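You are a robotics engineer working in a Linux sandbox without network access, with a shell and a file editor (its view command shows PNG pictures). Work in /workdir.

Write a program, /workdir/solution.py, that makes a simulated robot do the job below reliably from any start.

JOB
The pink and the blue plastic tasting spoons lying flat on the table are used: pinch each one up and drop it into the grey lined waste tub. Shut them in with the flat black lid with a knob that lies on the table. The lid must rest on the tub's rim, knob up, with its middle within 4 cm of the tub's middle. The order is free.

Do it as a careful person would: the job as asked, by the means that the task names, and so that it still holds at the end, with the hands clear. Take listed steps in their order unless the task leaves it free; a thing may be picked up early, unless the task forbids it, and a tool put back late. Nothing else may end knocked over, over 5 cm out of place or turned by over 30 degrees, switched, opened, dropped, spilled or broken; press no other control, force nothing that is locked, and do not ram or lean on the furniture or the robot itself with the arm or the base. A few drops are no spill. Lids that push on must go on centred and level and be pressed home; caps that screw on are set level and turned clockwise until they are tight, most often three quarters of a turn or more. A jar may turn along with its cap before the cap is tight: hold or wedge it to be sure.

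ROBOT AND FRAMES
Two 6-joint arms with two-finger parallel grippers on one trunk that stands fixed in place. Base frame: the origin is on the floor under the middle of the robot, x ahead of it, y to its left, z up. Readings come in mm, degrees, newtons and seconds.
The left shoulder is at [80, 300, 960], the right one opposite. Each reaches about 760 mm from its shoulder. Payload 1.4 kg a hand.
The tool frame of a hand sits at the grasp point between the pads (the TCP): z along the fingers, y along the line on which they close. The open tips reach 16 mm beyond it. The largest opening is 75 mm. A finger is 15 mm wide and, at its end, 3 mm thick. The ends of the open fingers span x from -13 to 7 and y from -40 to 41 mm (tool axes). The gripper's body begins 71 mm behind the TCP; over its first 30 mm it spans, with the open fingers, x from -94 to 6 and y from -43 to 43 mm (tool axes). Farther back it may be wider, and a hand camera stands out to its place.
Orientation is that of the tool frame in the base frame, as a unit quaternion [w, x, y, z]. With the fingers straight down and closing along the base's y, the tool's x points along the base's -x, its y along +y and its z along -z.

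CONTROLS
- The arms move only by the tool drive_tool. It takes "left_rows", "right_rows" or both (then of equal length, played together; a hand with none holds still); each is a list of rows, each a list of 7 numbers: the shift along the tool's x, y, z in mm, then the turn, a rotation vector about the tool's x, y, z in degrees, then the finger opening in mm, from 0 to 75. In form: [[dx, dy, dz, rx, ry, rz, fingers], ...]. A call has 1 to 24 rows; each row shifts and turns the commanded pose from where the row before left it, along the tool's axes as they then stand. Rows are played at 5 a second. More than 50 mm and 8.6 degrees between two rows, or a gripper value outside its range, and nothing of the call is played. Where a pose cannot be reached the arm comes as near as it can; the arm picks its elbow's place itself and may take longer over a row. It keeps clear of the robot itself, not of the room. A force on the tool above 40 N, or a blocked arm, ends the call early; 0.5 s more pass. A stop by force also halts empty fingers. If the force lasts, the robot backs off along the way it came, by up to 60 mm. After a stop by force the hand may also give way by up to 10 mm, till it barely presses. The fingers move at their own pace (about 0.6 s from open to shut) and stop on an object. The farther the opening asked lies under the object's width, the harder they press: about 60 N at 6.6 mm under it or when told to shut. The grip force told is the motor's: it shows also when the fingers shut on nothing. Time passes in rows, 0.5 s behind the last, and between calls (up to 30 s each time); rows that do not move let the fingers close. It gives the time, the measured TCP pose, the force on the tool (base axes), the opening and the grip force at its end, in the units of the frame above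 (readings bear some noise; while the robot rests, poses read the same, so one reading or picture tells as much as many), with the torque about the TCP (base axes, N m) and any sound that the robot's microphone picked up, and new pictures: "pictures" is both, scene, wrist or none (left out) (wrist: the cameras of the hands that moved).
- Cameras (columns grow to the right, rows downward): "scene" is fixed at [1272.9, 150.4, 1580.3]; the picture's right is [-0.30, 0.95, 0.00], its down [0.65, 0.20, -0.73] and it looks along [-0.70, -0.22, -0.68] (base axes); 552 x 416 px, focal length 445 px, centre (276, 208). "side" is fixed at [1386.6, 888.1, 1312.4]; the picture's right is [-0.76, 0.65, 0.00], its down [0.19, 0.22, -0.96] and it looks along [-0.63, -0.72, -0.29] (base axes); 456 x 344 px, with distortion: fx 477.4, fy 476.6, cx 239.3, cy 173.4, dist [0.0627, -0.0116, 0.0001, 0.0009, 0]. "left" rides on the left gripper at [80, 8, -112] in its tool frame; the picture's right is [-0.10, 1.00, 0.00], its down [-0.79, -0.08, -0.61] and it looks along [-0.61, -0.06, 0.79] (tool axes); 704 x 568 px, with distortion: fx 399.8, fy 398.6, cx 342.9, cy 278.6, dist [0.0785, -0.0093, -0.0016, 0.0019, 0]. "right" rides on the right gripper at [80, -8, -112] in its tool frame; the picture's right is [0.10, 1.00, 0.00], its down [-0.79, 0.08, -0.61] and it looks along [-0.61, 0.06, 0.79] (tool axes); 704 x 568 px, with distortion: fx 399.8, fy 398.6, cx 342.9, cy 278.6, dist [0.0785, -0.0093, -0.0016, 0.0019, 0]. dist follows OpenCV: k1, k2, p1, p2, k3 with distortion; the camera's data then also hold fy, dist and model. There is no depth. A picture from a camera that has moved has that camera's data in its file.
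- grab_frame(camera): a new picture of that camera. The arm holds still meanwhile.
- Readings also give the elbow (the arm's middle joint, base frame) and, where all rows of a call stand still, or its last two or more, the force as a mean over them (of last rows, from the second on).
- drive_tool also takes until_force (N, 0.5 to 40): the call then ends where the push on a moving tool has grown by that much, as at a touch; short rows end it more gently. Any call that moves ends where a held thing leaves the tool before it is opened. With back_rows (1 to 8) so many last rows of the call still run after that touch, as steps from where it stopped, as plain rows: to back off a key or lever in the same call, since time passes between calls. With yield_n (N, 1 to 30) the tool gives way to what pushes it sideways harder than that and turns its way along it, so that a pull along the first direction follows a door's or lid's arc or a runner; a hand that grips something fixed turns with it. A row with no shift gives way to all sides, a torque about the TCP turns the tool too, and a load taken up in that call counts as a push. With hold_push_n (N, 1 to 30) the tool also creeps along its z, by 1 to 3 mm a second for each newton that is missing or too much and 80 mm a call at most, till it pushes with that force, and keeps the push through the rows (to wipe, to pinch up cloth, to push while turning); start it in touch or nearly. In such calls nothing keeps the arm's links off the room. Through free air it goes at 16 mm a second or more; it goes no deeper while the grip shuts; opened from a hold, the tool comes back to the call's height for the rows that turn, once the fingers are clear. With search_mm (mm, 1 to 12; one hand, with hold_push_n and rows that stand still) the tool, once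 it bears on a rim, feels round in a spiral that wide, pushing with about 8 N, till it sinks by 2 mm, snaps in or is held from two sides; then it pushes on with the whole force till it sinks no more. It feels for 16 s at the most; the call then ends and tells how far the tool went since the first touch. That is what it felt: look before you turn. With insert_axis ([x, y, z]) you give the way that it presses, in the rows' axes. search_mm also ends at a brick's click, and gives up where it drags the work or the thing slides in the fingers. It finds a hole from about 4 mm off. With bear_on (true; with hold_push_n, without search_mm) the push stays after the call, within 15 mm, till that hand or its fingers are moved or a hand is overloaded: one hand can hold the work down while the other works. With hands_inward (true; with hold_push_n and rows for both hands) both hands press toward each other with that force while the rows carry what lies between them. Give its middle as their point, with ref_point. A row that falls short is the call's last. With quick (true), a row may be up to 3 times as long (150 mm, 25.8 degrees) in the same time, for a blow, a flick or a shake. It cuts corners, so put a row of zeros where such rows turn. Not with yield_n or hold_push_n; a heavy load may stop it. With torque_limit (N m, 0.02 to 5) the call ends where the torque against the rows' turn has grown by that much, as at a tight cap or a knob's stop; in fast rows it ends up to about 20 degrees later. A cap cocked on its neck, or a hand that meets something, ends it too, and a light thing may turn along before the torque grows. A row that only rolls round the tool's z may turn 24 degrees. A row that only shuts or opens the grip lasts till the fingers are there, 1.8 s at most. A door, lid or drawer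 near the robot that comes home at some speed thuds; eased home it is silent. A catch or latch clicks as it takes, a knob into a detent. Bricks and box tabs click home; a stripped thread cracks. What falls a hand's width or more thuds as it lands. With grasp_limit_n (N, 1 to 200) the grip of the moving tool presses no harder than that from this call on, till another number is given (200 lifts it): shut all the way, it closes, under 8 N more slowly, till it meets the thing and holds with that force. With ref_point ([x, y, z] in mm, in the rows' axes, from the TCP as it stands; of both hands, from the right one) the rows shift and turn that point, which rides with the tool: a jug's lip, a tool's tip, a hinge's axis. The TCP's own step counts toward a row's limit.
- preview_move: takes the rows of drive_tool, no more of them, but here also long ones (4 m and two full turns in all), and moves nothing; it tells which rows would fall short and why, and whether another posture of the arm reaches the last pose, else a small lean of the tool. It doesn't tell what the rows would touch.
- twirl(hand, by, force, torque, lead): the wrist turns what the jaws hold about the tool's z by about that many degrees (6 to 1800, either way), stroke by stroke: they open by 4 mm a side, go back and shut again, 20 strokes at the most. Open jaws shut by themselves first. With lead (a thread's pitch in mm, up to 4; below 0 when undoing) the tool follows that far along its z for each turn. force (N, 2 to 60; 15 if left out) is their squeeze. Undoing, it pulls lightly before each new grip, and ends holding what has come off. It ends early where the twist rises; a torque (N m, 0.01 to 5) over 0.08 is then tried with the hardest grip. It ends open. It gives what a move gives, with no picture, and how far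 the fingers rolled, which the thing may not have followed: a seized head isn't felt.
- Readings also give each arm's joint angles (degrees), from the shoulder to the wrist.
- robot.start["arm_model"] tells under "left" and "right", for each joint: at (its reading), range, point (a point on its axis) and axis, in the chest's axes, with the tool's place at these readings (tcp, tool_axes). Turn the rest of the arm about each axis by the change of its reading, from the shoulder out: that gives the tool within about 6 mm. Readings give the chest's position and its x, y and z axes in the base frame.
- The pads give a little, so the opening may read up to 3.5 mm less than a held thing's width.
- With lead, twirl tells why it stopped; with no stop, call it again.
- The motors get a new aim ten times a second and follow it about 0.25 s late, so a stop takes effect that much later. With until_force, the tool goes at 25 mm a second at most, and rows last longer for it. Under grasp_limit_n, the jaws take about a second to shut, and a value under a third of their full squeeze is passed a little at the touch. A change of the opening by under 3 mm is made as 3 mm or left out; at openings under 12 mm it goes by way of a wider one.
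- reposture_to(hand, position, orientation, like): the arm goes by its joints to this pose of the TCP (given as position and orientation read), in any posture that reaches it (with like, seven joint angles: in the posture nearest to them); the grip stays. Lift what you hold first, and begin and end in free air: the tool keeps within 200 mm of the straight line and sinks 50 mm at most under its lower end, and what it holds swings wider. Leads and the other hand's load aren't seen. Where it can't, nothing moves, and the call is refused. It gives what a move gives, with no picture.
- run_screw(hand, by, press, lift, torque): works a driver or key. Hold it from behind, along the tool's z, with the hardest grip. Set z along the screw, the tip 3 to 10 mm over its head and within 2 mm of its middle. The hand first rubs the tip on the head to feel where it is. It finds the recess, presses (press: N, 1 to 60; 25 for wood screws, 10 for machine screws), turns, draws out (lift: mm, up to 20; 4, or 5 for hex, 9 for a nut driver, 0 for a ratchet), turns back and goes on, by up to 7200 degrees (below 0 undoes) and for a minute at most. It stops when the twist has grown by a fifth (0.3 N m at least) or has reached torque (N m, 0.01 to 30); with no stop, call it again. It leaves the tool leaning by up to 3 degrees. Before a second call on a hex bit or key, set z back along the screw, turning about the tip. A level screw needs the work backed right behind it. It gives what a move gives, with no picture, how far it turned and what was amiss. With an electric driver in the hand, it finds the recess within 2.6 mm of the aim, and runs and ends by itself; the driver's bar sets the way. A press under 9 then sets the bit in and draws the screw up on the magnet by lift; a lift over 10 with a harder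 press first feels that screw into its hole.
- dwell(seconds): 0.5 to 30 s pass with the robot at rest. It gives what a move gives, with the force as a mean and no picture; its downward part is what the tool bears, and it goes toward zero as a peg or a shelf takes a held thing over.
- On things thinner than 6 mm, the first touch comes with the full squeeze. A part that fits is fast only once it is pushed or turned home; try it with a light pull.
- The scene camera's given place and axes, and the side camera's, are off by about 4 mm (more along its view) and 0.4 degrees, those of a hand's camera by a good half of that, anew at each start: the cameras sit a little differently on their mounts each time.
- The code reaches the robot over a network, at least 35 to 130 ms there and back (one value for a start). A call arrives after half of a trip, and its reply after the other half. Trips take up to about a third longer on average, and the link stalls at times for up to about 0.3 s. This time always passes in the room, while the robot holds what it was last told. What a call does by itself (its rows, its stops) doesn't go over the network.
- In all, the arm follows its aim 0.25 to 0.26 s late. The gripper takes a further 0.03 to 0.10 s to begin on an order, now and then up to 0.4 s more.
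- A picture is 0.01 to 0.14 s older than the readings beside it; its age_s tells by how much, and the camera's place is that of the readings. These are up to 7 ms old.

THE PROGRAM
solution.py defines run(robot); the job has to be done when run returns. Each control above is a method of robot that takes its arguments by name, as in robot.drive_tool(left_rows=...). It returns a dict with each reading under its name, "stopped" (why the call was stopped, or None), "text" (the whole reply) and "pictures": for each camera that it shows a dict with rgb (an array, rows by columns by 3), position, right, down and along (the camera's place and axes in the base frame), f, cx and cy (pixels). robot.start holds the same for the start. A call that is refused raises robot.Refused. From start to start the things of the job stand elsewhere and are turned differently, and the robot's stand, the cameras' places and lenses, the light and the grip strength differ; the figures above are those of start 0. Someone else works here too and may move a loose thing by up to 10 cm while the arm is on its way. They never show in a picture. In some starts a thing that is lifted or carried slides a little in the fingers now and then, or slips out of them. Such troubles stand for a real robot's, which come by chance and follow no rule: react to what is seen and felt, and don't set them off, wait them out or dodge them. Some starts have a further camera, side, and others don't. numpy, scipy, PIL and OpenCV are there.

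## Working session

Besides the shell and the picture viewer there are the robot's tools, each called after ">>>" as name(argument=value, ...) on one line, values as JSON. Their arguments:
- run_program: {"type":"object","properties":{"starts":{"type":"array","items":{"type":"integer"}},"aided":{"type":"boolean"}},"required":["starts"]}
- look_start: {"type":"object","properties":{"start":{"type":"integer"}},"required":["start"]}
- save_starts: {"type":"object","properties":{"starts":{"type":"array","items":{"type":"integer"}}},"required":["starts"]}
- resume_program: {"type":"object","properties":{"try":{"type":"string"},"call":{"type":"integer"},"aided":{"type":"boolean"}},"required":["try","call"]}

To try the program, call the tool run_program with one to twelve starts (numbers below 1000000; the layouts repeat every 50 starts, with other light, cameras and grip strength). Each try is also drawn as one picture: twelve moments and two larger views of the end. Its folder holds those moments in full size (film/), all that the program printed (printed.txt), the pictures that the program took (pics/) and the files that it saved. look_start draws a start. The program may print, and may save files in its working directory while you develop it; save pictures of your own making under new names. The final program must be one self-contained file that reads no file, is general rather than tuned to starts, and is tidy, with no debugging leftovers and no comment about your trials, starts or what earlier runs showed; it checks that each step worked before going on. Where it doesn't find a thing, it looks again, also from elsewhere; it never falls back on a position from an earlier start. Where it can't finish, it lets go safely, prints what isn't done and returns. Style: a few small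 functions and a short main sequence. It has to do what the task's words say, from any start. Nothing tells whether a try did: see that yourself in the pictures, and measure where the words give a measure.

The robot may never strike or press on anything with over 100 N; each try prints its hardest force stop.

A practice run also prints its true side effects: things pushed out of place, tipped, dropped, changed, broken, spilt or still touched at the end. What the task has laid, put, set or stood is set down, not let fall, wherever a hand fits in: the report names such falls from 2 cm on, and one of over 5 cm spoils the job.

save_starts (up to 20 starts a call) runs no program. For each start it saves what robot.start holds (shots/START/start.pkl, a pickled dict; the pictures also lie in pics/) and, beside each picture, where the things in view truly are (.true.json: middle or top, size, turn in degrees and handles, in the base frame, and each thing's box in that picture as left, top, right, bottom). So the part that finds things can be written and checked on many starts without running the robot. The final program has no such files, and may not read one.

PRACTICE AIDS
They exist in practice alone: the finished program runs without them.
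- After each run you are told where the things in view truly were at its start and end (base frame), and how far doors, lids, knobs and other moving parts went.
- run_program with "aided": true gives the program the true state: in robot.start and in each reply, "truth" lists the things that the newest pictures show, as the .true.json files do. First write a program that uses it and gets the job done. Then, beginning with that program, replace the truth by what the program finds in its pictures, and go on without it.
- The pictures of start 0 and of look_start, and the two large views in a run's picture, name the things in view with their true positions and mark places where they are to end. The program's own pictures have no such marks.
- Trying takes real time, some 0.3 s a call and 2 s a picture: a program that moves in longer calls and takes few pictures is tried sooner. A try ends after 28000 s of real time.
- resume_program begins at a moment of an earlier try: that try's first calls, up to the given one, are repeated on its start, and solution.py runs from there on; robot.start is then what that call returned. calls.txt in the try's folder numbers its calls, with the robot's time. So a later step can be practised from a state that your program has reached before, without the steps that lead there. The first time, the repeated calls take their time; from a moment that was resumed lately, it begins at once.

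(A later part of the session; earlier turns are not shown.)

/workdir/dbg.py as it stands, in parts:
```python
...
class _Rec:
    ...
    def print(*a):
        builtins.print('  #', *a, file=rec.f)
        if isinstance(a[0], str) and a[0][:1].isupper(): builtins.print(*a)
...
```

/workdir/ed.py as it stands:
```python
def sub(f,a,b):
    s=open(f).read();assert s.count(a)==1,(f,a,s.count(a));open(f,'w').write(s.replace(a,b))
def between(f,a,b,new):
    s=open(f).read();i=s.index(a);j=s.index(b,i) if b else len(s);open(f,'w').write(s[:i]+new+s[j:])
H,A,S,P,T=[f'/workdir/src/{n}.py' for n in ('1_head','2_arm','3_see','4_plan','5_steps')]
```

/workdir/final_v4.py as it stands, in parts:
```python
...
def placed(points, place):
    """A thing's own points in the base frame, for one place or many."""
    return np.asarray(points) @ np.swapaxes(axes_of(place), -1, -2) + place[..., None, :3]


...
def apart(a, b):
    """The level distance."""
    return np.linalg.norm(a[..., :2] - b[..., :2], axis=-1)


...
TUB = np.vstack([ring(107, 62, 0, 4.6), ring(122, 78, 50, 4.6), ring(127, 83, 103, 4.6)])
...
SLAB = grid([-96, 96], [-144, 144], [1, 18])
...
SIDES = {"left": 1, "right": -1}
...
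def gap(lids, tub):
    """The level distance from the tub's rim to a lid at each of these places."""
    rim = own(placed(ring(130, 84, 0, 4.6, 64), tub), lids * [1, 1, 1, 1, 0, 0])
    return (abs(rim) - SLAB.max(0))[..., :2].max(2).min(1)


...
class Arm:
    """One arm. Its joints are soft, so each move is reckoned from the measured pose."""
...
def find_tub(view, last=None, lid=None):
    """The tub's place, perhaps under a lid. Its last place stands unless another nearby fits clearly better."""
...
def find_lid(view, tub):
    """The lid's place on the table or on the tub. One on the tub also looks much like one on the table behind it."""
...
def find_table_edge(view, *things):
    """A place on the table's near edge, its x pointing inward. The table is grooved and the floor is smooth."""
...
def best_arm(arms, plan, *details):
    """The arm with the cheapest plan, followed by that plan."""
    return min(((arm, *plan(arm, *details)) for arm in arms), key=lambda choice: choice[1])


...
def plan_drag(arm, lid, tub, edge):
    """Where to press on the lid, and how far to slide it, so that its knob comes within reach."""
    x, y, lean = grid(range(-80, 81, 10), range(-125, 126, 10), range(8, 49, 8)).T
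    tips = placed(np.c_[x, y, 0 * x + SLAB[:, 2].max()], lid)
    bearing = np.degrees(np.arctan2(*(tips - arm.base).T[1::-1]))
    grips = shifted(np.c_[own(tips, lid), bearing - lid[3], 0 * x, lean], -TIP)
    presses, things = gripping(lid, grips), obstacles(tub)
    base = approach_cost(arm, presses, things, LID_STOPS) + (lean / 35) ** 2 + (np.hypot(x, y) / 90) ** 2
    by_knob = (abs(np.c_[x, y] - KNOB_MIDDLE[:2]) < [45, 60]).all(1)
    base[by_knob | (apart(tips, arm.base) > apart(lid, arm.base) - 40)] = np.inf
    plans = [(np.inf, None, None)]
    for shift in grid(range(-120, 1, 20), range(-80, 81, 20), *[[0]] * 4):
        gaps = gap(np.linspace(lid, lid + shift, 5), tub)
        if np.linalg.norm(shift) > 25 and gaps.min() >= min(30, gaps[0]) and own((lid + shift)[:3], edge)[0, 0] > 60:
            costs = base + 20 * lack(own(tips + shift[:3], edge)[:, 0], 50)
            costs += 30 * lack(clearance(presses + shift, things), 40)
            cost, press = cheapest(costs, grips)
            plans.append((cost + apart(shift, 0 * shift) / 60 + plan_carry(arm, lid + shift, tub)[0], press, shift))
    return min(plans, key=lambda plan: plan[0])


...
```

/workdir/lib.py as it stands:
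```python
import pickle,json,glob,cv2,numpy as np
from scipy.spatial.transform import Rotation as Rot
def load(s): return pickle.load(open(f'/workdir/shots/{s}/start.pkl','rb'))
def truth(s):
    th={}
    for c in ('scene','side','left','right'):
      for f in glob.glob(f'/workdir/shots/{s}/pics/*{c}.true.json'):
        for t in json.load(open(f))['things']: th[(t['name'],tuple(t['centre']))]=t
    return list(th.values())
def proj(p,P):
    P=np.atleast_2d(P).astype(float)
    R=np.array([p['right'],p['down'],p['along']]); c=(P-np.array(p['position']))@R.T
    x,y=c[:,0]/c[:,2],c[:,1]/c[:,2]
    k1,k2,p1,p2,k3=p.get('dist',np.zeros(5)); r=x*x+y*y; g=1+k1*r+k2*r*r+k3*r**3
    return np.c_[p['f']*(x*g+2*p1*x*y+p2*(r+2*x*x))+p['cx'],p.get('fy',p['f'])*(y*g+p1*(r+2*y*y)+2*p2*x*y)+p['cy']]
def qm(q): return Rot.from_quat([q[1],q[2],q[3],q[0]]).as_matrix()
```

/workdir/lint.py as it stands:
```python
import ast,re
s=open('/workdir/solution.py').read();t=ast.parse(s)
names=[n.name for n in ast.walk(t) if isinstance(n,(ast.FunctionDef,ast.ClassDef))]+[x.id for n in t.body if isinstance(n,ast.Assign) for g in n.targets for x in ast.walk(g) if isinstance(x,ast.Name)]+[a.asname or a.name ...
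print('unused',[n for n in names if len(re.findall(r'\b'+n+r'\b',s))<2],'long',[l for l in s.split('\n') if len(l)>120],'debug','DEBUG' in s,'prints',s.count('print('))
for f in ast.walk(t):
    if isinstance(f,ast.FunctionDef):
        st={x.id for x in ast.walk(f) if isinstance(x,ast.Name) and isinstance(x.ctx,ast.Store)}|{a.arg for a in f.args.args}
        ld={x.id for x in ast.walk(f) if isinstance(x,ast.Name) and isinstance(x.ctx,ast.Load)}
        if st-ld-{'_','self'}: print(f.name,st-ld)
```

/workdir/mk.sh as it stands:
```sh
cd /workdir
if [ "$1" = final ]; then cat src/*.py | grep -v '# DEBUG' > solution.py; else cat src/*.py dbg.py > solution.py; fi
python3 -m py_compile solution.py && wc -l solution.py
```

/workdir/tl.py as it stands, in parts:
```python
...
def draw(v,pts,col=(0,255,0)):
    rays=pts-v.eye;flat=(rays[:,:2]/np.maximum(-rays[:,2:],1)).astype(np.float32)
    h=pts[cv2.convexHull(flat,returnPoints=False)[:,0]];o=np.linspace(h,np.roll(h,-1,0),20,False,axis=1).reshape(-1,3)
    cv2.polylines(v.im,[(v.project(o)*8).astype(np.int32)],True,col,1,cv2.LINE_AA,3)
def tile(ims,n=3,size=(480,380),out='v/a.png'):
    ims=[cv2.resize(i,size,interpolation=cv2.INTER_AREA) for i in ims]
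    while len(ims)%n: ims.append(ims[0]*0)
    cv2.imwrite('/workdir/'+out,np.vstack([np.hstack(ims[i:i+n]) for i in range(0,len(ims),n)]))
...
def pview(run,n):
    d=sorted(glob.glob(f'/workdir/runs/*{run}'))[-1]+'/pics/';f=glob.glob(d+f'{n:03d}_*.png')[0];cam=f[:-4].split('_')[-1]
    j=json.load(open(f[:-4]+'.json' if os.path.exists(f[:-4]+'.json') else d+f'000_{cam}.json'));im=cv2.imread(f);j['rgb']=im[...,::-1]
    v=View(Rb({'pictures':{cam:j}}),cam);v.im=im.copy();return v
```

View /workdir/v/a.png

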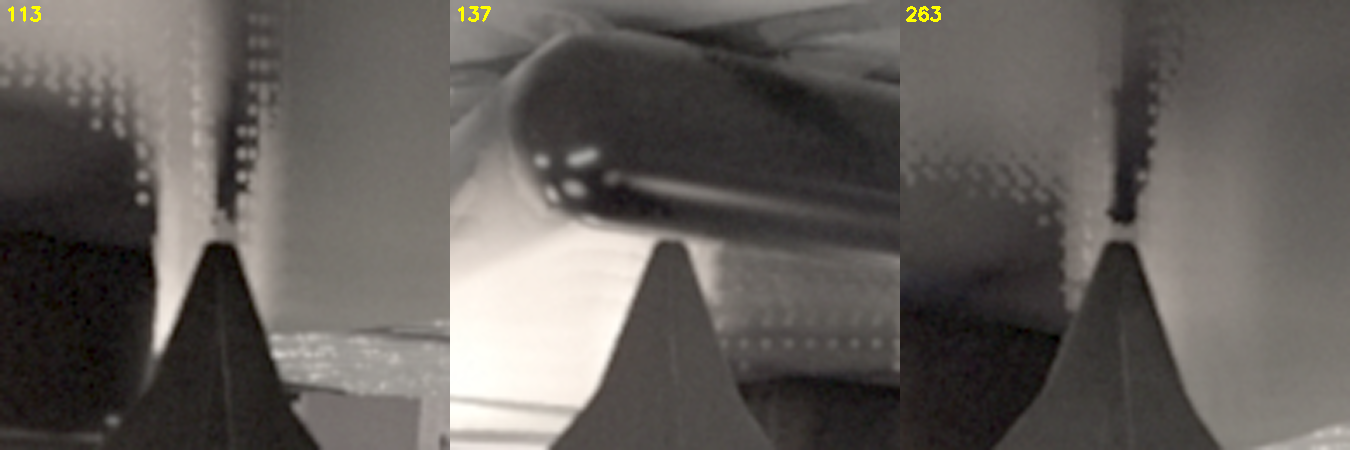

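```bash
cd /workdir; python3 - <<'E'
from ed import *
sub(P,"range(-125, 126, 10), range(8, 49, 8)).T","range(-125, 126, 10), range(8, 41, 8)).T")
E
sh mk.sh; cat > t73.py <<'E'
from tl import *
import multiprocessing as mp,builtins,types
find_tub.__globals__['print']=lambda *a:None
old=types.ModuleType('old');exec(open('final_v4.py').read(),old.__dict__)
class R: start={}
arms=[Arm(R,n) for n in SIDES]
def job(run):
    run=run[5:];N=sorted(int(os.path.basename(f)[:3]) for f in glob.glob(f'runs/{run}/pics/*_scene.png'))
    tub=find_tub(pview(run,N[1]));lid=find_lid(pview(run,N[1]),tub);edge=find_table_edge(pview(run,N[1]),placed(SLAB,lid),placed(TUB,tub))
    rng=np.random.default_rng(1);out=[]
    for k in range(5):
        l=lid.copy()
        if k:
            a=rng.uniform(0,6.3);l[:2]+=rng.uniform(40,100)*np.array([np.cos(a),np.sin(a)]);l[3]+=rng.uniform(-30,30)
            if gap(l[None],tub)[0]<10: continue
        c=best_arm(arms,plan_carry,l,tub)[1]
        if c>5:
            o=old.plan_drag(arms[1],l,tub,edge)
            n=plan_drag(arms[1],l,tub,edge) if o[1] is not None and o[1][5]>44 else o
            out.append((run,k,round(apart(l,arms[1].base)),round(c,1),round(o[0],1),None if o[1] is None else round(o[1][5]),round(n[0],1)))
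    return out
if __name__=='__main__':
    D={int(r.split('start')[1])%50:r for r in sorted(glob.glob('runs/0[23]*')) if len(glob.glob(r+'/pics/*_scene.png'))>2}
    builtins.print(len(D))
    X=sum(mp.Pool(2).map(job,list(D.values())),[]);builtins.print(len(X))
    for x in X:
        if x[5] in (None,48): builtins.print(*x)
E
time python3 t73.py; sh mk.sh final; python3 lint.py
```

```text
1027 solution.py
47
Still running in the background as job /tmp/bash_jobs.1000/000480fbe393 (pid 11678).
```

```bash
cat /tmp/bash_jobs.1000/000480fbe393/stdout
```

```text
1027 solution.py
47
124
028_start59 2 753 inf 9.2 48 9.3
028_start59 4 784 inf 17.0 48 17.6
028_start62 2 771 inf inf None inf
028_start62 3 742 inf 13.3 48 13.6
028_start62 4 804 inf inf None inf
028_start75 1 583 5.4 inf None inf
028_start75 4 762 inf 7.3 48 7.5
022_start150 2 766 inf 13.2 48 27.7
022_start150 3 743 inf 9.6 48 13.5
022_start150 4 794 inf 25.4 48 inf
028_start57 2 743 inf 16.1 48 16.1
028_start57 4 775 inf 24.4 48 24.8
033_start66313 2 747 inf 15.7 48 16.6
033_start66313 4 776 inf 17.6 48 inf
022_start165 2 747 inf 10.7 48 11.0
022_start165 4 780 inf 18.6 48 21.7
022_start171 2 738 inf 6.1 48 6.3
022_start171 4 767 inf 7.5 48 7.8
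032_start942874 2 742 inf 11.7 48 11.8
032_start942874 4 771 inf 12.6 48 12.9
028_start30 2 762 inf 13.5 48 inf
028_start30 3 739 inf 12.6 48 13.9
028_start30 4 789 inf inf None inf
023_start32 2 754 inf 8.2 48 8.3
023_start32 4 780 inf inf None inf
028_start33 2 739 inf 12.1 48 12.2
028_start33 4 770 inf 17.3 48 17.5
033_start455986 1 614 5.3 inf None inf
033_start455986 2 767 inf 10.4 48 13.1
033_start455986 3 744 inf 9.9 48 10.1
033_start455986 4 795 inf 13.9 48 inf
033_start957789 4 743 inf 6.6 48 6.6
034_start867664 0 715 inf 5.9 48 6.0
034_start867664 2 769 inf 8.4 48 8.9
034_start867664 3 743 inf 6.3 48 6.5
034_start867664 4 800 inf 15.5 48 29.9
029_start40 1 551 12.6 inf None inf
029_start40 4 733 inf 13.9 48 14.3
032_start348041 2 744 inf 6.1 48 6.4
032_start348041 4 771 inf 7.4 48 7.8
029_start46 2 746 inf 12.5 48 12.9
029_start46 4 775 inf 14.1 48 inf
971 solution.py
unused ['run'] long [] debug False prints 3
```

```bash
cd /workdir; cp solution.py final_v5.py; diff final_v4.py final_v5.py; python3 - <<'E'
import random,glob
used={int(r.split('start')[1].split('_')[0]) for r in glob.glob('/workdir/runs/*start*')}
out=[]
while len(out)<12:
    s=random.SystemRandom().randrange(1000,1000000)
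    if s not in used and s%50 not in [o%50 for o in out]: out.append(s)
print(out,[o%50 for o in out])
E
```

```text
747c747
<     x, y, lean = grid(range(-80, 81, 10), range(-125, 126, 10), range(8, 49, 8)).T
---
>     x, y, lean = grid(range(-80, 81, 10), range(-125, 126, 10), range(8, 41, 8)).T
[421672, 634548, 405625, 84399, 75616, 64289, 885378, 755929, 661686, 225371, 101634, 687354] [22, 48, 25, 49, 16, 39, 28, 29, 36, 21, 34, 4]
```

>>> run_program(starts=[867664], aided=false)

```text
start 867664: the program ran to its end; ended at 279 s after 176 calls; force stops 0; side effects: none; picture: runs/035_start867664/film.png
truly, at the start (base frame, mm): tasting spoon middle [413.0, 102.0, 752.0], turned 112.0 degrees; lined waste tub middle [530.0, -22.0, 810.0], turned 45.0 degrees; tasting spoon middle [357.0, 219.0, 752.0], turned 38.0 degrees; chocolate hopper lid middle [767.0, -235.0, 774.0], turned -100.0 degrees; blue striped paper cup middle [329.0, 385.0, 786.0], turned 105.0 degrees; pink striped paper cup middle [258.0, 456.0, 786.0], turned 55.0 degrees; tasting spoon middle [397.0, 532.0, 752.0], turned -40.0 degrees; paper cup middle [187.0, 527.0, 786.0], turned 5.0 degrees; green striped paper cup middle [265.0, 605.0, 786.0], turned -155.0 degrees; small white ice cream cup middle [753.0, 449.0, 804.0], turned -100.0 degrees; paper cup middle [120.0, 601.0, 786.0], turned -45.0 degrees; paper cup middle [198.0, 679.0, 786.0], turned 155.0 degrees
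truly, at the end (base frame, mm): tasting spoon middle [519.0, -30.0, 756.0], turned 129.0 degrees; lined waste tub middle [530.0, -22.0, 810.0], turned 45.0 degrees; tasting spoon middle [512.0, -60.0, 759.0], turned 0.0 degrees; chocolate hopper lid middle [528.0, -34.0, 883.0], turned -46.0 degrees; green striped paper cup middle [265.0, 605.0, 786.0], turned -155.0 degrees; pink striped paper cup middle [258.0, 456.0, 786.0], turned 55.0 degrees; paper cup middle [187.0, 527.0, 786.0], turned 5.0 degrees; tasting spoon middle [397.0, 532.0, 752.0], turned -40.0 degrees; paper cup middle [198.0, 679.0, 786.0], turned 155.0 degrees; blue striped paper cup middle [329.0, 385.0, 786.0], turned 105.0 degrees; paper cup middle [120.0, 601.0, 786.0], turned -45.0 degrees; serving tray middle [357.0, 781.0, 758.0], turned -43.0 degrees
truly, parts that move: kitchen scale tare button slides from 0 (shut) to 2 (open) mm: -0 at the start, -0 to -0 on the way, -0 at the end
Done: both spoons are in the tub and the lid is on it.
```

>>> run_program(starts=[421672,634548,405625,84399,75616,64289,885378,755929,661686,225371,101634,687354], aided=false)

```text
start 421672: the program ran to its end; ended at 206 s after 123 calls; force stops 0; side effects: none; picture: runs/036_start421672/film.png
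truly, at the start (base frame, mm): tasting spoon middle [254.0, 77.0, 752.0], turned -118.0 degrees; lined waste tub middle [524.0, 77.0, 810.0], turned 45.0 degrees; tasting spoon middle [401.0, 291.0, 752.0], turned -53.0 degrees; chocolate hopper lid middle [628.0, -148.0, 774.0], turned 125.0 degrees; blue striped paper cup middle [293.0, 350.0, 786.0], turned 105.0 degrees; pink striped paper cup middle [223.0, 421.0, 786.0], turned 55.0 degrees; tasting spoon middle [362.0, 496.0, 752.0], turned -40.0 degrees; paper cup middle [152.0, 491.0, 786.0], turned 5.0 degrees; green striped paper cup middle [230.0, 569.0, 786.0], turned -155.0 degrees; small white ice cream cup middle [718.0, 414.0, 804.0], turned -100.0 degrees; paper cup middle [85.0, 566.0, 786.0], turned -45.0 degrees; paper cup middle [163.0, 643.0, 786.0], turned 155.0 degrees
truly, at the end (base frame, mm): tasting spoon middle [570.0, 61.0, 756.0], turned -147.0 degrees; lined waste tub middle [524.0, 77.0, 810.0], turned 45.0 degrees; tasting spoon middle [530.0, 52.0, 759.0], turned 32.0 degrees; chocolate hopper lid middle [526.0, 77.0, 884.0], turned 135.0 degrees; green striped paper cup middle [230.0, 569.0, 786.0], turned -155.0 degrees; tasting spoon middle [362.0, 496.0, 752.0], turned -40.0 degrees; paper cup middle [163.0, 643.0, 786.0], turned 155.0 degrees; paper cup middle [152.0, 491.0, 786.0], turned 5.0 degrees; pink striped paper cup middle [223.0, 421.0, 786.0], turned 55.0 degrees; serving tray middle [322.0, 746.0, 758.0], turned -43.0 degrees; paper cup middle [85.0, 566.0, 786.0], turned -45.0 degrees; blue striped paper cup middle [293.0, 350.0, 786.0], turned 105.0 degrees
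Done: both spoons are in the tub and the lid is on it.

start 634548: the program ran to its end; ended at 315 s after 181 calls; force stops 0; side effects: none; picture: runs/036_start634548/film.png
truly, at the start (base frame, mm): tasting spoon middle [435.0, 187.0, 752.0], turned -78.0 degrees; lined waste tub middle [530.0, -47.0, 810.0], turned 45.0 degrees; tasting spoon middle [576.0, 189.0, 752.0], turned -52.0 degrees; chocolate hopper lid middle [655.0, -288.0, 774.0], turned -46.0 degrees; blue striped paper cup middle [329.0, 315.0, 786.0], turned 105.0 degrees; pink striped paper cup middle [258.0, 385.0, 786.0], turned 55.0 degrees; tasting spoon middle [397.0, 461.0, 752.0], turned -40.0 degrees; paper cup middle [187.0, 456.0, 786.0], turned 5.0 degrees; green striped paper cup middle [265.0, 534.0, 786.0], turned -155.0 degrees; paper cup middle [120.0, 530.0, 786.0], turned -45.0 degrees; small white ice cream cup middle [753.0, 378.0, 804.0], turned -100.0 degrees; paper cup middle [198.0, 608.0, 786.0], turned 155.0 degrees; serving tray middle [357.0, 711.0, 758.0], turned -43.0 degrees
truly, at the end (base frame, mm): tasting spoon middle [490.0, -59.0, 756.0], turned -3.0 degrees; lined waste tub middle [530.0, -47.0, 810.0], turned 45.0 degrees; tasting spoon middle [524.0, -92.0, 756.0], turned 6.0 degrees; chocolate hopper lid middle [527.0, -46.0, 884.0], turned -46.0 degrees; green striped paper cup middle [265.0, 534.0, 786.0], turned -155.0 degrees; paper cup middle [198.0, 608.0, 786.0], turned 155.0 degrees; paper cup middle [187.0, 456.0, 786.0], turned 5.0 degrees; tasting spoon middle [397.0, 461.0, 752.0], turned -40.0 degrees; pink striped paper cup middle [258.0, 385.0, 786.0], turned 55.0 degrees; paper cup middle [120.0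, 530.0, 786.0], turned -45.0 degrees; serving tray middle [357.0, 711.0, 758.0], turned -43.0 degrees; blue striped paper cup middle [329.0, 315.0, 786.0], turned 105.0 degrees
Done: both spoons are in the tub and the lid is on it.

start 405625: the program ran to its end; ended at 250 s after 158 calls; force stops 0; side effects: none; picture: runs/036_start405625/film.png
truly, at the start (base frame, mm): tasting spoon middle [308.0, 194.0, 752.0], turned -51.0 degrees; lined waste tub middle [584.0, -46.0, 810.0], turned 45.0 degrees; tasting spoon middle [540.0, 241.0, 752.0], turned -149.0 degrees; chocolate hopper lid middle [740.0, -346.0, 774.0], turned 52.0 degrees; blue striped paper cup middle [329.0, 315.0, 786.0], turned 105.0 degrees; pink striped paper cup middle [258.0, 385.0, 786.0], turned 55.0 degrees; tasting spoon middle [397.0, 461.0, 752.0], turned -40.0 degrees; paper cup middle [187.0, 456.0, 786.0], turned 5.0 degrees; green striped paper cup middle [265.0, 534.0, 786.0], turned -155.0 degrees; small white ice cream cup middle [753.0, 378.0, 804.0], turned -100.0 degrees; paper cup middle [120.0, 530.0, 786.0], turned -45.0 degrees; paper cup middle [198.0, 608.0, 786.0], turned 155.0 degrees; serving tray middle [357.0, 711.0, 758.0], turned -43.0 degrees
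truly, at the end (base frame, mm): tasting spoon middle [567.0, -74.0, 756.0], turned -8.0 degrees; lined waste tub middle [584.0, -46.0, 810.0], turned 45.0 degrees; tasting spoon middle [567.0, -53.0, 759.0], turned 111.0 degrees; chocolate hopper lid middle [582.0, -49.0, 884.0], turned 135.0 degrees; green striped paper cup middle [265.0, 534.0, 786.0], turned -155.0 degrees; paper cup middle [198.0, 608.0, 786.0], turned 155.0 degrees; paper cup middle [187.0, 456.0, 786.0], turned 5.0 degrees; pink striped paper cup middle [258.0, 385.0, 786.0], turned 55.0 degrees; tasting spoon middle [397.0, 461.0, 752.0], turned -40.0 degrees; paper cup middle [120.0, 530.0, 786.0], turned -45.0 degrees; serving tray middle [357.0, 711.0, 758.0], turned -43.0 degrees; blue striped paper cup middle [329.0, 315.0, 786.0], turned 105.0 degrees
truly, parts that move: kitchen scale tare button slides from 0 (shut) to 2 (open) mm: -0 at the start, -0 to -0 on the way, -0 at the end
Done: both spoons are in the tub and the lid is on it.

start 84399: the program ran to its end; ended at 234 s after 136 calls; force stops 0; side effects: none; picture: runs/036_start84399/film.png
truly, at the start (base frame, mm): tasting spoon middle [305.0, 2.0, 752.0], turned -11.0 degrees; lined waste tub middle [610.0, 48.0, 810.0], turned 45.0 degrees; tasting spoon middle [403.0, 298.0, 752.0], turned 14.0 degrees; chocolate hopper lid middle [672.0, -264.0, 774.0], turned 46.0 degrees; blue striped paper cup middle [293.0, 350.0, 786.0], turned 105.0 degrees; tasting spoon middle [362.0, 496.0, 752.0], turned -40.0 degrees; pink striped paper cup middle [223.0, 421.0, 786.0], turned 55.0 degrees; paper cup middle [152.0, 491.0, 786.0], turned 5.0 degrees; small white ice cream cup middle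 [718.0, 414.0, 804.0], turned -100.0 degrees; paper cup middle [85.0, 566.0, 786.0], turned -45.0 degrees
truly, at the end (base frame, mm): tasting spoon middle [589.0, 52.0, 756.0], turned 105.0 degrees; lined waste tub middle [610.0, 48.0, 810.0], turned 45.0 degrees; tasting spoon middle [588.0, 21.0, 759.0], turned -5.0 degrees; chocolate hopper lid middle [611.0, 39.0, 884.0], turned 133.0 degrees; green striped paper cup middle [230.0, 569.0, 786.0], turned -155.0 degrees; tasting spoon middle [362.0, 496.0, 752.0], turned -40.0 degrees; paper cup middle [163.0, 643.0, 786.0], turned 155.0 degrees; pink striped paper cup middle [223.0, 421.0, 786.0], turned 55.0 degrees; paper cup middle [152.0, 491.0, 786.0], turned 5.0 degrees; serving tray middle [322.0, 746.0, 758.0], turned -43.0 degrees; blue striped paper cup middle [293.0, 350.0, 786.0], turned 105.0 degrees; paper cup middle [85.0, 566.0, 786.0], turned -45.0 degrees; sponge middle [445.0, 912.0, 766.0]
Trouble: the pink spoon is not where it was seen
Done: both spoons are in the tub and the lid is on it.

start 75616: the program ran to its end; ended at 200 s after 118 calls; force stops 0; side effects: none; picture: runs/036_start75616/film.png
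truly, at the start (base frame, mm): tasting spoon middle [310.0, 239.0, 752.0], turned 94.0 degrees; lined waste tub middle [562.0, -17.0, 810.0], turned 45.0 degrees; tasting spoon middle [425.0, 338.0, 752.0], turned 103.0 degrees; chocolate hopper lid middle [694.0, -250.0, 774.0], turned -75.0 degrees; blue striped paper cup middle [258.0, 385.0, 786.0], turned 105.0 degrees; tasting spoon middle [327.0, 532.0, 752.0], turned -40.0 degrees; pink striped paper cup middle [187.0, 456.0, 786.0], turned 55.0 degrees; small white ice cream cup middle [682.0, 449.0, 804.0], turned -100.0 degrees; paper cup middle [117.0, 527.0, 786.0], turned 5.0 degrees; green striped paper cup middle [194.0, 605.0, 786.0], turned -155.0 degrees
truly, at the end (base frame, mm): tasting spoon middle [577.0, -30.0, 756.0], turned -178.0 degrees; lined waste tub middle [562.0, -17.0, 810.0], turned 45.0 degrees; tasting spoon middle [587.0, -24.0, 761.0], turned 176.0 degrees; chocolate hopper lid middle [561.0, -18.0, 884.0], turned -45.0 degrees; tasting spoon middle [327.0, 532.0, 752.0], turned -40.0 degrees; green striped paper cup middle [194.0, 605.0, 786.0], turned -155.0 degrees; pink striped paper cup middle [187.0, 456.0, 786.0], turned 55.0 degrees; blue striped paper cup middle [258.0, 385.0, 786.0], turned 105.0 degrees; paper cup middle [117.0, 527.0, 786.0], turned 5.0 degrees; paper cup middle [127.0, 679.0, 786.0], turned 155.0 degrees; serving tray middle [286.0, 781.0, 758.0], turned -43.0 degrees; paper cup middle [49.0, 601.0, 786.0], turned -45.0 degrees; small white ice cream cup middle [682.0, 449.0, 804.0], turned -100.0 degrees; sponge middle [410.0, 948.0, 766.0]
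Done: both spoons are in the tub and the lid is on it.

start 64289: the program ran to its end; ended at 392 s after 236 calls; force stops 0; side effects: none; picture: runs/036_start64289/film.png
truly, at the start (base frame, mm): tasting spoon middle [336.0, 140.0, 752.0], turned 61.0 degrees; lined waste tub middle [489.0, 12.0, 810.0], turned 45.0 degrees; tasting spoon middle [621.0, 195.0, 752.0], turned -123.0 degrees; chocolate hopper lid middle [713.0, -247.0, 774.0], turned -51.0 degrees; blue striped paper cup middle [364.0, 350.0, 786.0], turned 105.0 degrees; pink striped paper cup middle [293.0, 421.0, 786.0], turned 55.0 degrees; tasting spoon middle [433.0, 496.0, 752.0], turned -40.0 degrees; paper cup middle [223.0, 491.0, 786.0], turned 5.0 degrees; paper cup middle [156.0, 566.0, 786.0], turned -45.0 degrees; small white ice cream cup middle [788.0, 414.0, 804.0], turned -100.0 degrees
truly, at the end (base frame, mm): tasting spoon middle [426.0, -4.0, 756.0], turned -111.0 degrees; lined waste tub middle [489.0, 12.0, 810.0], turned 45.0 degrees; tasting spoon middle [463.0, 13.0, 756.0], turned -86.0 degrees; chocolate hopper lid middle [491.0, 3.0, 884.0], turned -45.0 degrees; green striped paper cup middle [301.0, 569.0, 786.0], turned -155.0 degrees; paper cup middle [223.0, 491.0, 786.0], turned 5.0 degrees; paper cup middle [233.0, 643.0, 786.0], turned 155.0 degrees; pink striped paper cup middle [293.0, 421.0, 786.0], turned 55.0 degrees; paper cup middle [156.0, 566.0, 786.0], turned -45.0 degrees; tasting spoon middle [433.0, 496.0, 752.0], turned -40.0 degrees; blue striped paper cup middle [364.0, 350.0, 786.0], turned 105.0 degrees; serving tray middle [392.0, 746.0, 758.0], turned -43.0 degrees
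Trouble: the pink spoon is not where it was seen
Done: both spoons are in the tub and the lid is on it.

start 885378: the program ran to its end; ended at 359 s after 221 calls; force stops 0; side effects: waste tub was pushed out of place; picture: runs/036_start885378/film.png
truly, at the start (base frame, mm): tasting spoon middle [302.0, 54.0, 752.0], turned 117.0 degrees; lined waste tub middle [578.0, 111.0, 810.0], turned 45.0 degrees; tasting spoon middle [466.0, 369.0, 752.0], turned -76.0 degrees; chocolate hopper lid middle [696.0, -197.0, 774.0], turned 32.0 degrees; blue striped paper cup middle [293.0, 421.0, 786.0], turned 105.0 degrees; pink striped paper cup middle [223.0, 491.0, 786.0], turned 55.0 degrees; tasting spoon middle [362.0, 567.0, 752.0], turned -40.0 degrees; paper cup middle [152.0, 562.0, 786.0], turned 5.0 degrees; small white ice cream cup middle [718.0, 484.0, 804.0], turned -100.0 degrees; green striped paper cup middle [230.0, 640.0, 786.0], turned -155.0 degrees
truly, at the end (base frame, mm): tasting spoon middle [592.0, 108.0, 756.0], turned -122.0 degrees; lined waste tub middle [524.0, 101.0, 810.0], turned 45.0 degrees; tasting spoon middle [535.0, 86.0, 760.0], turned -170.0 degrees; chocolate hopper lid middle [522.0, 103.0, 884.0], turned 136.0 degrees; green striped paper cup middle [230.0, 640.0, 786.0], turned -155.0 degrees; pink striped paper cup middle [223.0, 491.0, 786.0], turned 55.0 degrees; tasting spoon middle [362.0, 567.0, 752.0], turned -40.0 degrees; blue striped paper cup middle [293.0, 421.0, 786.0], turned 105.0 degrees; paper cup middle [152.0, 562.0, 786.0], turned 5.0 degrees; paper cup middle [163.0, 714.0, 786.0], turned 155.0 degrees; paper cup middle [85.0, 636.0, 786.0], turned -45.0 degrees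; serving tray middle [322.0, 817.0, 758.0], turned -43.0 degrees; small white ice cream cup middle [718.0, 484.0, 804.0], turned -100.0 degrees
truly, parts that move: kitchen scale tare button slides from 0 (shut) to 2 (open) mm: -0 at the start, -0 to -0 on the way, -0 at the end
Trouble: the knob is not where it was seen
Done: both spoons are in the tub and the lid is on it.

start 755929: the program ran to its end; ended at 246 s after 155 calls; force stops 0; side effects: none; picture: runs/036_start755929/film.png
truly, at the start (base frame, mm): tasting spoon middle [296.0, 189.0, 752.0], turned 145.0 degrees; lined waste tub middle [483.0, -2.0, 810.0], turned 45.0 degrees; tasting spoon middle [457.0, 379.0, 752.0], turned 30.0 degrees; chocolate hopper lid middle [664.0, -196.0, 774.0], turned 48.0 degrees; blue striped paper cup middle [293.0, 421.0, 786.0], turned 105.0 degrees; pink striped paper cup middle [223.0, 491.0, 786.0], turned 55.0 degrees; tasting spoon middle [362.0, 567.0, 752.0], turned -40.0 degrees; paper cup middle [152.0, 562.0, 786.0], turned 5.0 degrees; small white ice cream cup middle [718.0, 484.0, 804.0], turned -100.0 degrees; green striped paper cup middle [230.0, 640.0, 786.0], turned -155.0 degrees
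truly, at the end (base frame, mm): tasting spoon middle [518.0, -14.0, 756.0], turned -164.0 degrees; lined waste tub middle [483.0, -2.0, 810.0], turned 45.0 degrees; tasting spoon middle [479.0, -22.0, 760.0], turned -68.0 degrees; chocolate hopper lid middle [472.0, 1.0, 884.0], turned 132.0 degrees; green striped paper cup middle [230.0, 640.0, 786.0], turned -155.0 degrees; pink striped paper cup middle [223.0, 491.0, 786.0], turned 55.0 degrees; tasting spoon middle [362.0, 567.0, 752.0], turned -40.0 degrees; blue striped paper cup middle [293.0, 421.0, 786.0], turned 105.0 degrees; paper cup middle [152.0, 562.0, 786.0], turned 5.0 degrees; paper cup middle [163.0, 714.0, 786.0], turned 155.0 degrees; paper cup middle [85.0, 636.0, 786.0], turned -45.0 degrees; serving tray middle [322.0, 817.0, 758.0], turned -43.0 degrees
truly, parts that move: kitchen scale tare button slides from 0 (shut) to 2 (open) mm: -0 at the start, -0 to -0 on the way, -0 at the end
Done: both spoons are in the tub and the lid is on it.

start 661686: the program ran to its end; ended at 251 s after 157 calls; force stops 0; side effects: none; picture: runs/036_start661686/film.png
truly, at the start (base frame, mm): tasting spoon middle [481.0, 158.0, 752.0], turned -132.0 degrees; lined waste tub middle [494.0, -46.0, 810.0], turned 45.0 degrees; tasting spoon middle [603.0, 276.0, 752.0], turned -42.0 degrees; chocolate hopper lid middle [767.0, -298.0, 774.0], turned 23.0 degrees; blue striped paper cup middle [364.0, 350.0, 786.0], turned 105.0 degrees; pink striped paper cup middle [293.0, 421.0, 786.0], turned 55.0 degrees; tasting spoon middle [433.0, 496.0, 752.0], turned -40.0 degrees; paper cup middle [223.0, 491.0, 786.0], turned 5.0 degrees; green striped paper cup middle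 [301.0, 569.0, 786.0], turned -155.0 degrees; paper cup middle [156.0, 566.0, 786.0], turned -45.0 degrees
truly, at the end (base frame, mm): tasting spoon middle [496.0, -62.0, 756.0], turned 172.0 degrees; lined waste tub middle [494.0, -46.0, 810.0], turned 45.0 degrees; tasting spoon middle [452.0, -90.0, 756.0], turned -30.0 degrees; chocolate hopper lid middle [493.0, -41.0, 884.0], turned -38.0 degrees; green striped paper cup middle [301.0, 569.0, 786.0], turned -155.0 degrees; paper cup middle [223.0, 491.0, 786.0], turned 5.0 degrees; pink striped paper cup middle [293.0, 421.0, 786.0], turned 55.0 degrees; paper cup middle [156.0, 566.0, 786.0], turned -45.0 degrees; tasting spoon middle [433.0, 496.0, 752.0], turned -40.0 degrees; blue striped paper cup middle [364.0, 350.0, 786.0], turned 105.0 degrees
truly, parts that move: kitchen scale tare button slides from 0 (shut) to 2 (open) mm: -0 at the start, -0 to -0 on the way, -0 at the end
Done: both spoons are in the tub and the lid is on it.

start 225371: the program ran to its end; ended at 202 s after 126 calls; force stops 0; side effects: none; picture: runs/036_start225371/film.png
truly, at the start (base frame, mm): tasting spoon middle [325.0, 124.0, 752.0], turned -143.0 degrees; lined waste tub middle [603.0, -7.0, 810.0], turned 45.0 degrees; tasting spoon middle [513.0, 182.0, 752.0], turned -81.0 degrees; chocolate hopper lid middle [736.0, -281.0, 774.0], turned -84.0 degrees; blue striped paper cup middle [329.0, 385.0, 786.0], turned 105.0 degrees; pink striped paper cup middle [258.0, 456.0, 786.0], turned 55.0 degrees; tasting spoon middle [397.0, 532.0, 752.0], turned -40.0 degrees; paper cup middle [187.0, 527.0, 786.0], turned 5.0 degrees; green striped paper cup middle [265.0, 605.0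, 786.0], turned -155.0 degrees; small white ice cream cup middle [753.0, 449.0, 804.0], turned -100.0 degrees
truly, at the end (base frame, mm): tasting spoon middle [628.0, -29.0, 756.0], turned -160.0 degrees; lined waste tub middle [603.0, -7.0, 810.0], turned 45.0 degrees; tasting spoon middle [546.0, -49.0, 756.0], turned -35.0 degrees; chocolate hopper lid middle [597.0, -13.0, 884.0], turned -43.0 degrees; green striped paper cup middle [265.0, 605.0, 786.0], turned -155.0 degrees; pink striped paper cup middle [258.0, 456.0, 786.0], turned 55.0 degrees; paper cup middle [187.0, 527.0, 786.0], turned 5.0 degrees; tasting spoon middle [397.0, 532.0, 752.0], turned -40.0 degrees; blue striped paper cup middle [329.0, 385.0, 786.0], turned 105.0 degrees; serving tray middle [357.0, 781.0, 758.0], turned -43.0 degrees
truly, parts that move: kitchen scale tare button slides from 0 (shut) to 2 (open) mm: -0 at the start, -0 to -0 on the way, -0 at the end
Done: both spoons are in the tub and the lid is on it.

start 101634: the program ran to its end; ended at 390 s after 243 calls; force stops 0; side effects: none; picture: runs/036_start101634/film.png
truly, at the start (base frame, mm): tasting spoon middle [516.0, 229.0, 752.0], turned -14.0 degrees; lined waste tub middle [543.0, 41.0, 810.0], turned 0.0 degrees; tasting spoon middle [783.0, 312.0, 752.0], turned -131.0 degrees; chocolate hopper lid middle [597.0, -306.0, 774.0], turned -171.0 degrees; sundae bowl middle [540.0, -570.0, 773.0], turned -90.0 degrees; blue striped paper cup middle [755.0, 440.0, 786.0], turned 60.0 degrees; pink striped paper cup middle [755.0, 540.0, 786.0], turned 10.0 degrees; sundae bowl middle [540.0, -705.0, 773.0], turned -90.0 degrees
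truly, at the end (base frame, mm): tasting spoon middle [552.0, 10.0, 756.0], turned -34.0 degrees; lined waste tub middle [543.0, 41.0, 810.0], turned 0.0 degrees; tasting spoon middle [762.0, 325.0, 752.0], turned -100.0 degrees; chocolate hopper lid middle [597.0, -306.0, 774.0], turned -171.0 degrees; sundae bowl middle [540.0, -570.0, 773.0], turned -90.0 degrees; sundae bowl middle [540.0, -705.0, 773.0], turned -90.0 degrees
Trouble: the blue spoon is not where it was seen
Trouble: the blue spoon is not where it was seen
Trouble: the blue spoon is not where it was seen
Trouble: the blue spoon is not where it was seen
Trouble: the blue spoon is not where it was seen
Trouble: the blue spoon is not where it was seen
Not done: the blue spoon is not in the tub.
Not done: the tub is not shut.

start 687354: the program ran to its end; ended at 262 s after 160 calls; force stops 0; side effects: none; picture: runs/036_start687354/film.png
truly, at the start (base frame, mm): tasting spoon middle [202.0, 171.0, 752.0], turned 24.0 degrees; lined waste tub middle [533.0, 109.0, 810.0], turned 45.0 degrees; tasting spoon middle [438.0, 204.0, 752.0], turned 32.0 degrees; chocolate hopper lid middle [660.0, -233.0, 774.0], turned -67.0 degrees; blue striped paper cup middle [258.0, 385.0, 786.0], turned 105.0 degrees; tasting spoon middle [327.0, 532.0, 752.0], turned -40.0 degrees; pink striped paper cup middle [187.0, 456.0, 786.0], turned 55.0 degrees; small white ice cream cup middle [682.0, 449.0, 804.0], turned -100.0 degrees; paper cup middle [117.0, 527.0, 786.0], turned 5.0 degrees; green striped paper cup middle [194.0, 605.0, 786.0], turned -155.0 degrees
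truly, at the end (base frame, mm): lined waste tub middle [533.0, 109.0, 810.0], turned 45.0 degrees; tasting spoon middle [506.0, 111.0, 756.0], turned 97.0 degrees; chocolate hopper lid middle [542.0, 108.0, 884.0], turned -42.0 degrees; tasting spoon middle [327.0, 532.0, 752.0], turned -40.0 degrees; green striped paper cup middle [194.0, 605.0, 786.0], turned -155.0 degrees; pink striped paper cup middle [187.0, 456.0, 786.0], turned 55.0 degrees; blue striped paper cup middle [258.0, 385.0, 786.0], turned 105.0 degrees; paper cup middle [117.0, 527.0, 786.0], turned 5.0 degrees; paper cup middle [49.0, 601.0, 786.0], turned -45.0 degrees; small white ice cream cup middle [682.0, 449.0, 804.0], turned -100.0 degrees
truly, parts that move: kitchen scale tare button slides from 0 (shut) to 2 (open) mm: -0 at the start, -0 to -0 on the way, -0 at the end
Done: both spoons are in the tub and the lid is on it.
```

View /workdir/runs/036_start885378/film.png

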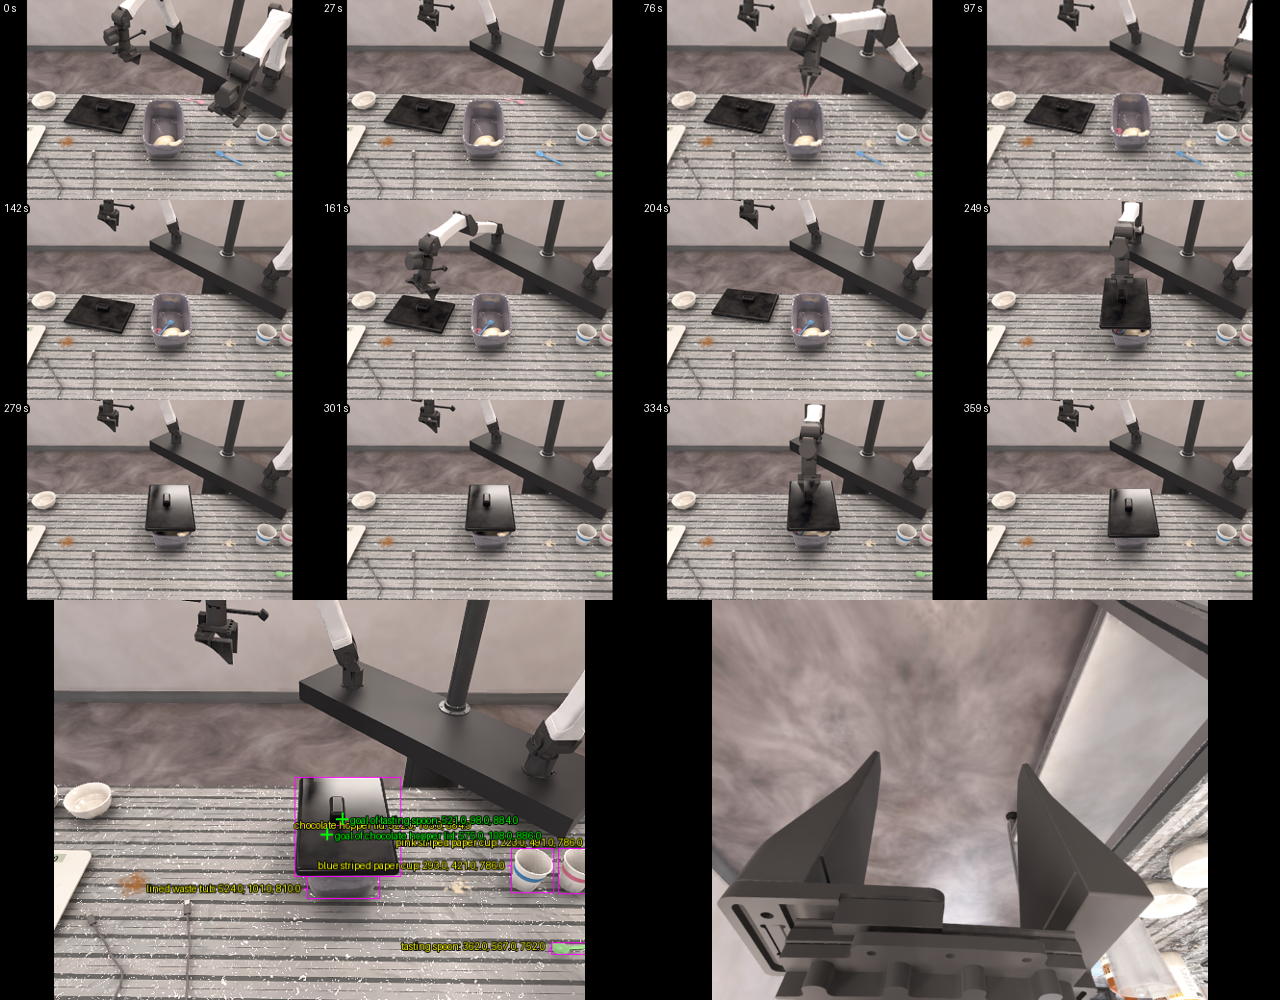

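```bash
cd /workdir; for s in 885378 101634 687354 84399 64289; do echo "== $s"; ls runs/036_start$s/pics | grep png | sed 's/.png//;s/_scene/s/;s/_left/L/;s/_right/R/' | tr '\n' ' '; echo; done; cat tl.py
```

```text
== 885378
000L 000R 000s 000_side 011s 012s 013s 014_side 017L 020s 024L 028L 055s 062s 063s 064s 065s 066s 071L 074L 096s 102s 103s 104s 105s 106s 107s 111s 112R 114s 115R 146s 147s 150s 151R 153s 154R 155R 177s 197s 198s 201s 202R 205s 206R 207R 210s 211s 214s 215R 217s 218R 219R 236s 251s 252s 
== 101634
000L 000R 000s 000_side 012s 013s 014s 015s 019L 023L 052s 058s 059s 060s 061s 062s 067L 079s 080s 081s 086L 088L 139s 140s 141s 144L 147L 156s 157s 158s 161L 170s 171s 172s 178L 188s 189s 190s 194L 204s 205s 206s 210L 212L 221s 222s 223s 227L 229L 277s 278s 
== 687354
000L 000R 000s 000_side 014s 015s 016s 017s 021L 023L 047s 053s 054s 055_side 058L 060L 063s 064s 065_side 066s 071L 074L 104s 105s 106s 111L 113L 135s 141s 142s 143s 144s 145s 148s 149R 151s 152R 153R 168s 187s 188s 
== 84399
000L 000R 000s 000_side 011s 012s 013s 014s 018L 020L 027s 028s 029s 033R 037R 064s 071s 072s 073s 074s 075s 080L 084L 106s 112s 113s 114s 115s 116s 119s 120R 122s 123R 124R 139s 161s 162s 
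== 64289
000L 000R 000s 000_side 014s 015s 016s 017s 022L 025L 033s 034s 035s 039L 041L 065s 073s 074s 075s 076s 077s 081L 086L 129s 130s 131s 136L 139L 162s 170s 171s 172s 173s 174s 175s 182s 183R 187s 188R 223s 224s 227s 228R 230s 231R 232R 253s 271s 272s 
from lib import *
import time,sys
exec(''.join(open(f).read() for f in sorted(glob.glob('/workdir/src/*.py'))))
np.set_printoptions(precision=1,suppress=True,linewidth=230)
class Rb:
    def __init__(s,d): s.start=d
    def grab_frame(s,camera): return s.start
def log(n): return pickle.load(open(sorted(glob.glob(f'/workdir/runs/*{n}'))[-1]+'/log.pkl','rb'))
def view_at(L,i):
    r=L[i][2];cam=list(r['pictures'])[0];v=View(Rb(r),cam);v.im=r['pictures'][cam]['rgb'][...,::-1].copy()
    arms={}
    for h in SIDES:
        j=i
        while h+'_position' not in L[j][2]: j-=1
        arms[h]=Arm(Rb(L[j][2]),h)
    return v,arms.get(cam,arms)
def draw(v,pts,col=(0,255,0)):
    rays=pts-v.eye;flat=(rays[:,:2]/np.maximum(-rays[:,2:],1)).astype(np.float32)
    h=pts[cv2.convexHull(flat,returnPoints=False)[:,0]];o=np.linspace(h,np.roll(h,-1,0),20,False,axis=1).reshape(-1,3)
    cv2.polylines(v.im,[(v.project(o)*8).astype(np.int32)],True,col,1,cv2.LINE_AA,3)
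def tile(ims,n=3,size=(480,380),out='v/a.png'):
    ims=[cv2.resize(i,size,interpolation=cv2.INTER_AREA) for i in ims]
    while len(ims)%n: ims.append(ims[0]*0)
    cv2.imwrite('/workdir/'+out,np.vstack([np.hstack(ims[i:i+n]) for i in range(0,len(ims),n)]))
def tplace(t):
    p=np.r_[t['centre'][:2],t['foot_top_z'][0],t['yaw'],0,0]
    if 'tub' in t['name']: p[:3]=placed([[-5,0,0]],p)[0]
    return p
def tget(T,n): return [tplace(t) for t in T if n in t['name'] and 'size' in t]

import json,os
def pview(run,n):
    d=sorted(glob.glob(f'/workdir/runs/*{run}'))[-1]+'/pics/';f=glob.glob(d+f'{n:03d}_*.png')[0];cam=f[:-4].split('_')[-1]
    j=json.load(open(f[:-4]+'.json' if os.path.exists(f[:-4]+'.json') else d+f'000_{cam}.json'));im=cv2.imread(f);j['rgb']=im[...,::-1]
    v=View(Rb({'pictures':{cam:j}}),cam);v.im=im.copy();return v
```

```bash
cd /workdir; sed -n 50,66p runs/036_start885378/calls.txt; ls runs/036_start885378/film; python3 - <<'E'
from tl import *
R='036_start885378'
t=find_tub(pview(R,11));ims=[]
for n in (11,55,62):
    v=pview(R,n);draw(v,placed(TUB,t));t2=find_tub(v);draw(v,placed(TUB,t2),(0,0,255));ims.append(v.im)
ims.append(cv2.imread(sorted(glob.glob('runs/'+R+'/film/*'))[2]))
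tile(ims,2,(690,520))
E
sh mk.sh
```

```text
50 88.5 s grab_frame
51 88.5 s grab_frame
52 89.1 s grab_frame
53 89.6 s grab_frame
54 96.5 s drive_tool
55 98.5 s drive_tool
56 99.7 s drive_tool
57 99.7 s grab_frame
58 102.3 s drive_tool
59 102.4 s grab_frame
60 105.0 s drive_tool
61 106.5 s drive_tool
62 107.9 s drive_tool
63 109.3 s drive_tool
64 110.7 s drive_tool
65 112.0 s drive_tool
66 113.2 s drive_tool
00_0s.png
01_27s.png
02_76s.png
03_97s.png
04_142s.png
05_161s.png
06_204s.png
07_249s.png
08_279s.png
09_301s.png
10_334s.png
11_359s.png
tub [566.  101.4 750.   44.3   0.    0. ] 0.68 None
tub [566.  101.4 750.   44.3   0.    0. ] 0.68 None
tub [566.3 101.3 750.   45.6   0.    0. ] 0.69 None
tub [510.8  89.2 750.   46.4   0.    0. ] 0.68 None
1027 solution.py
```

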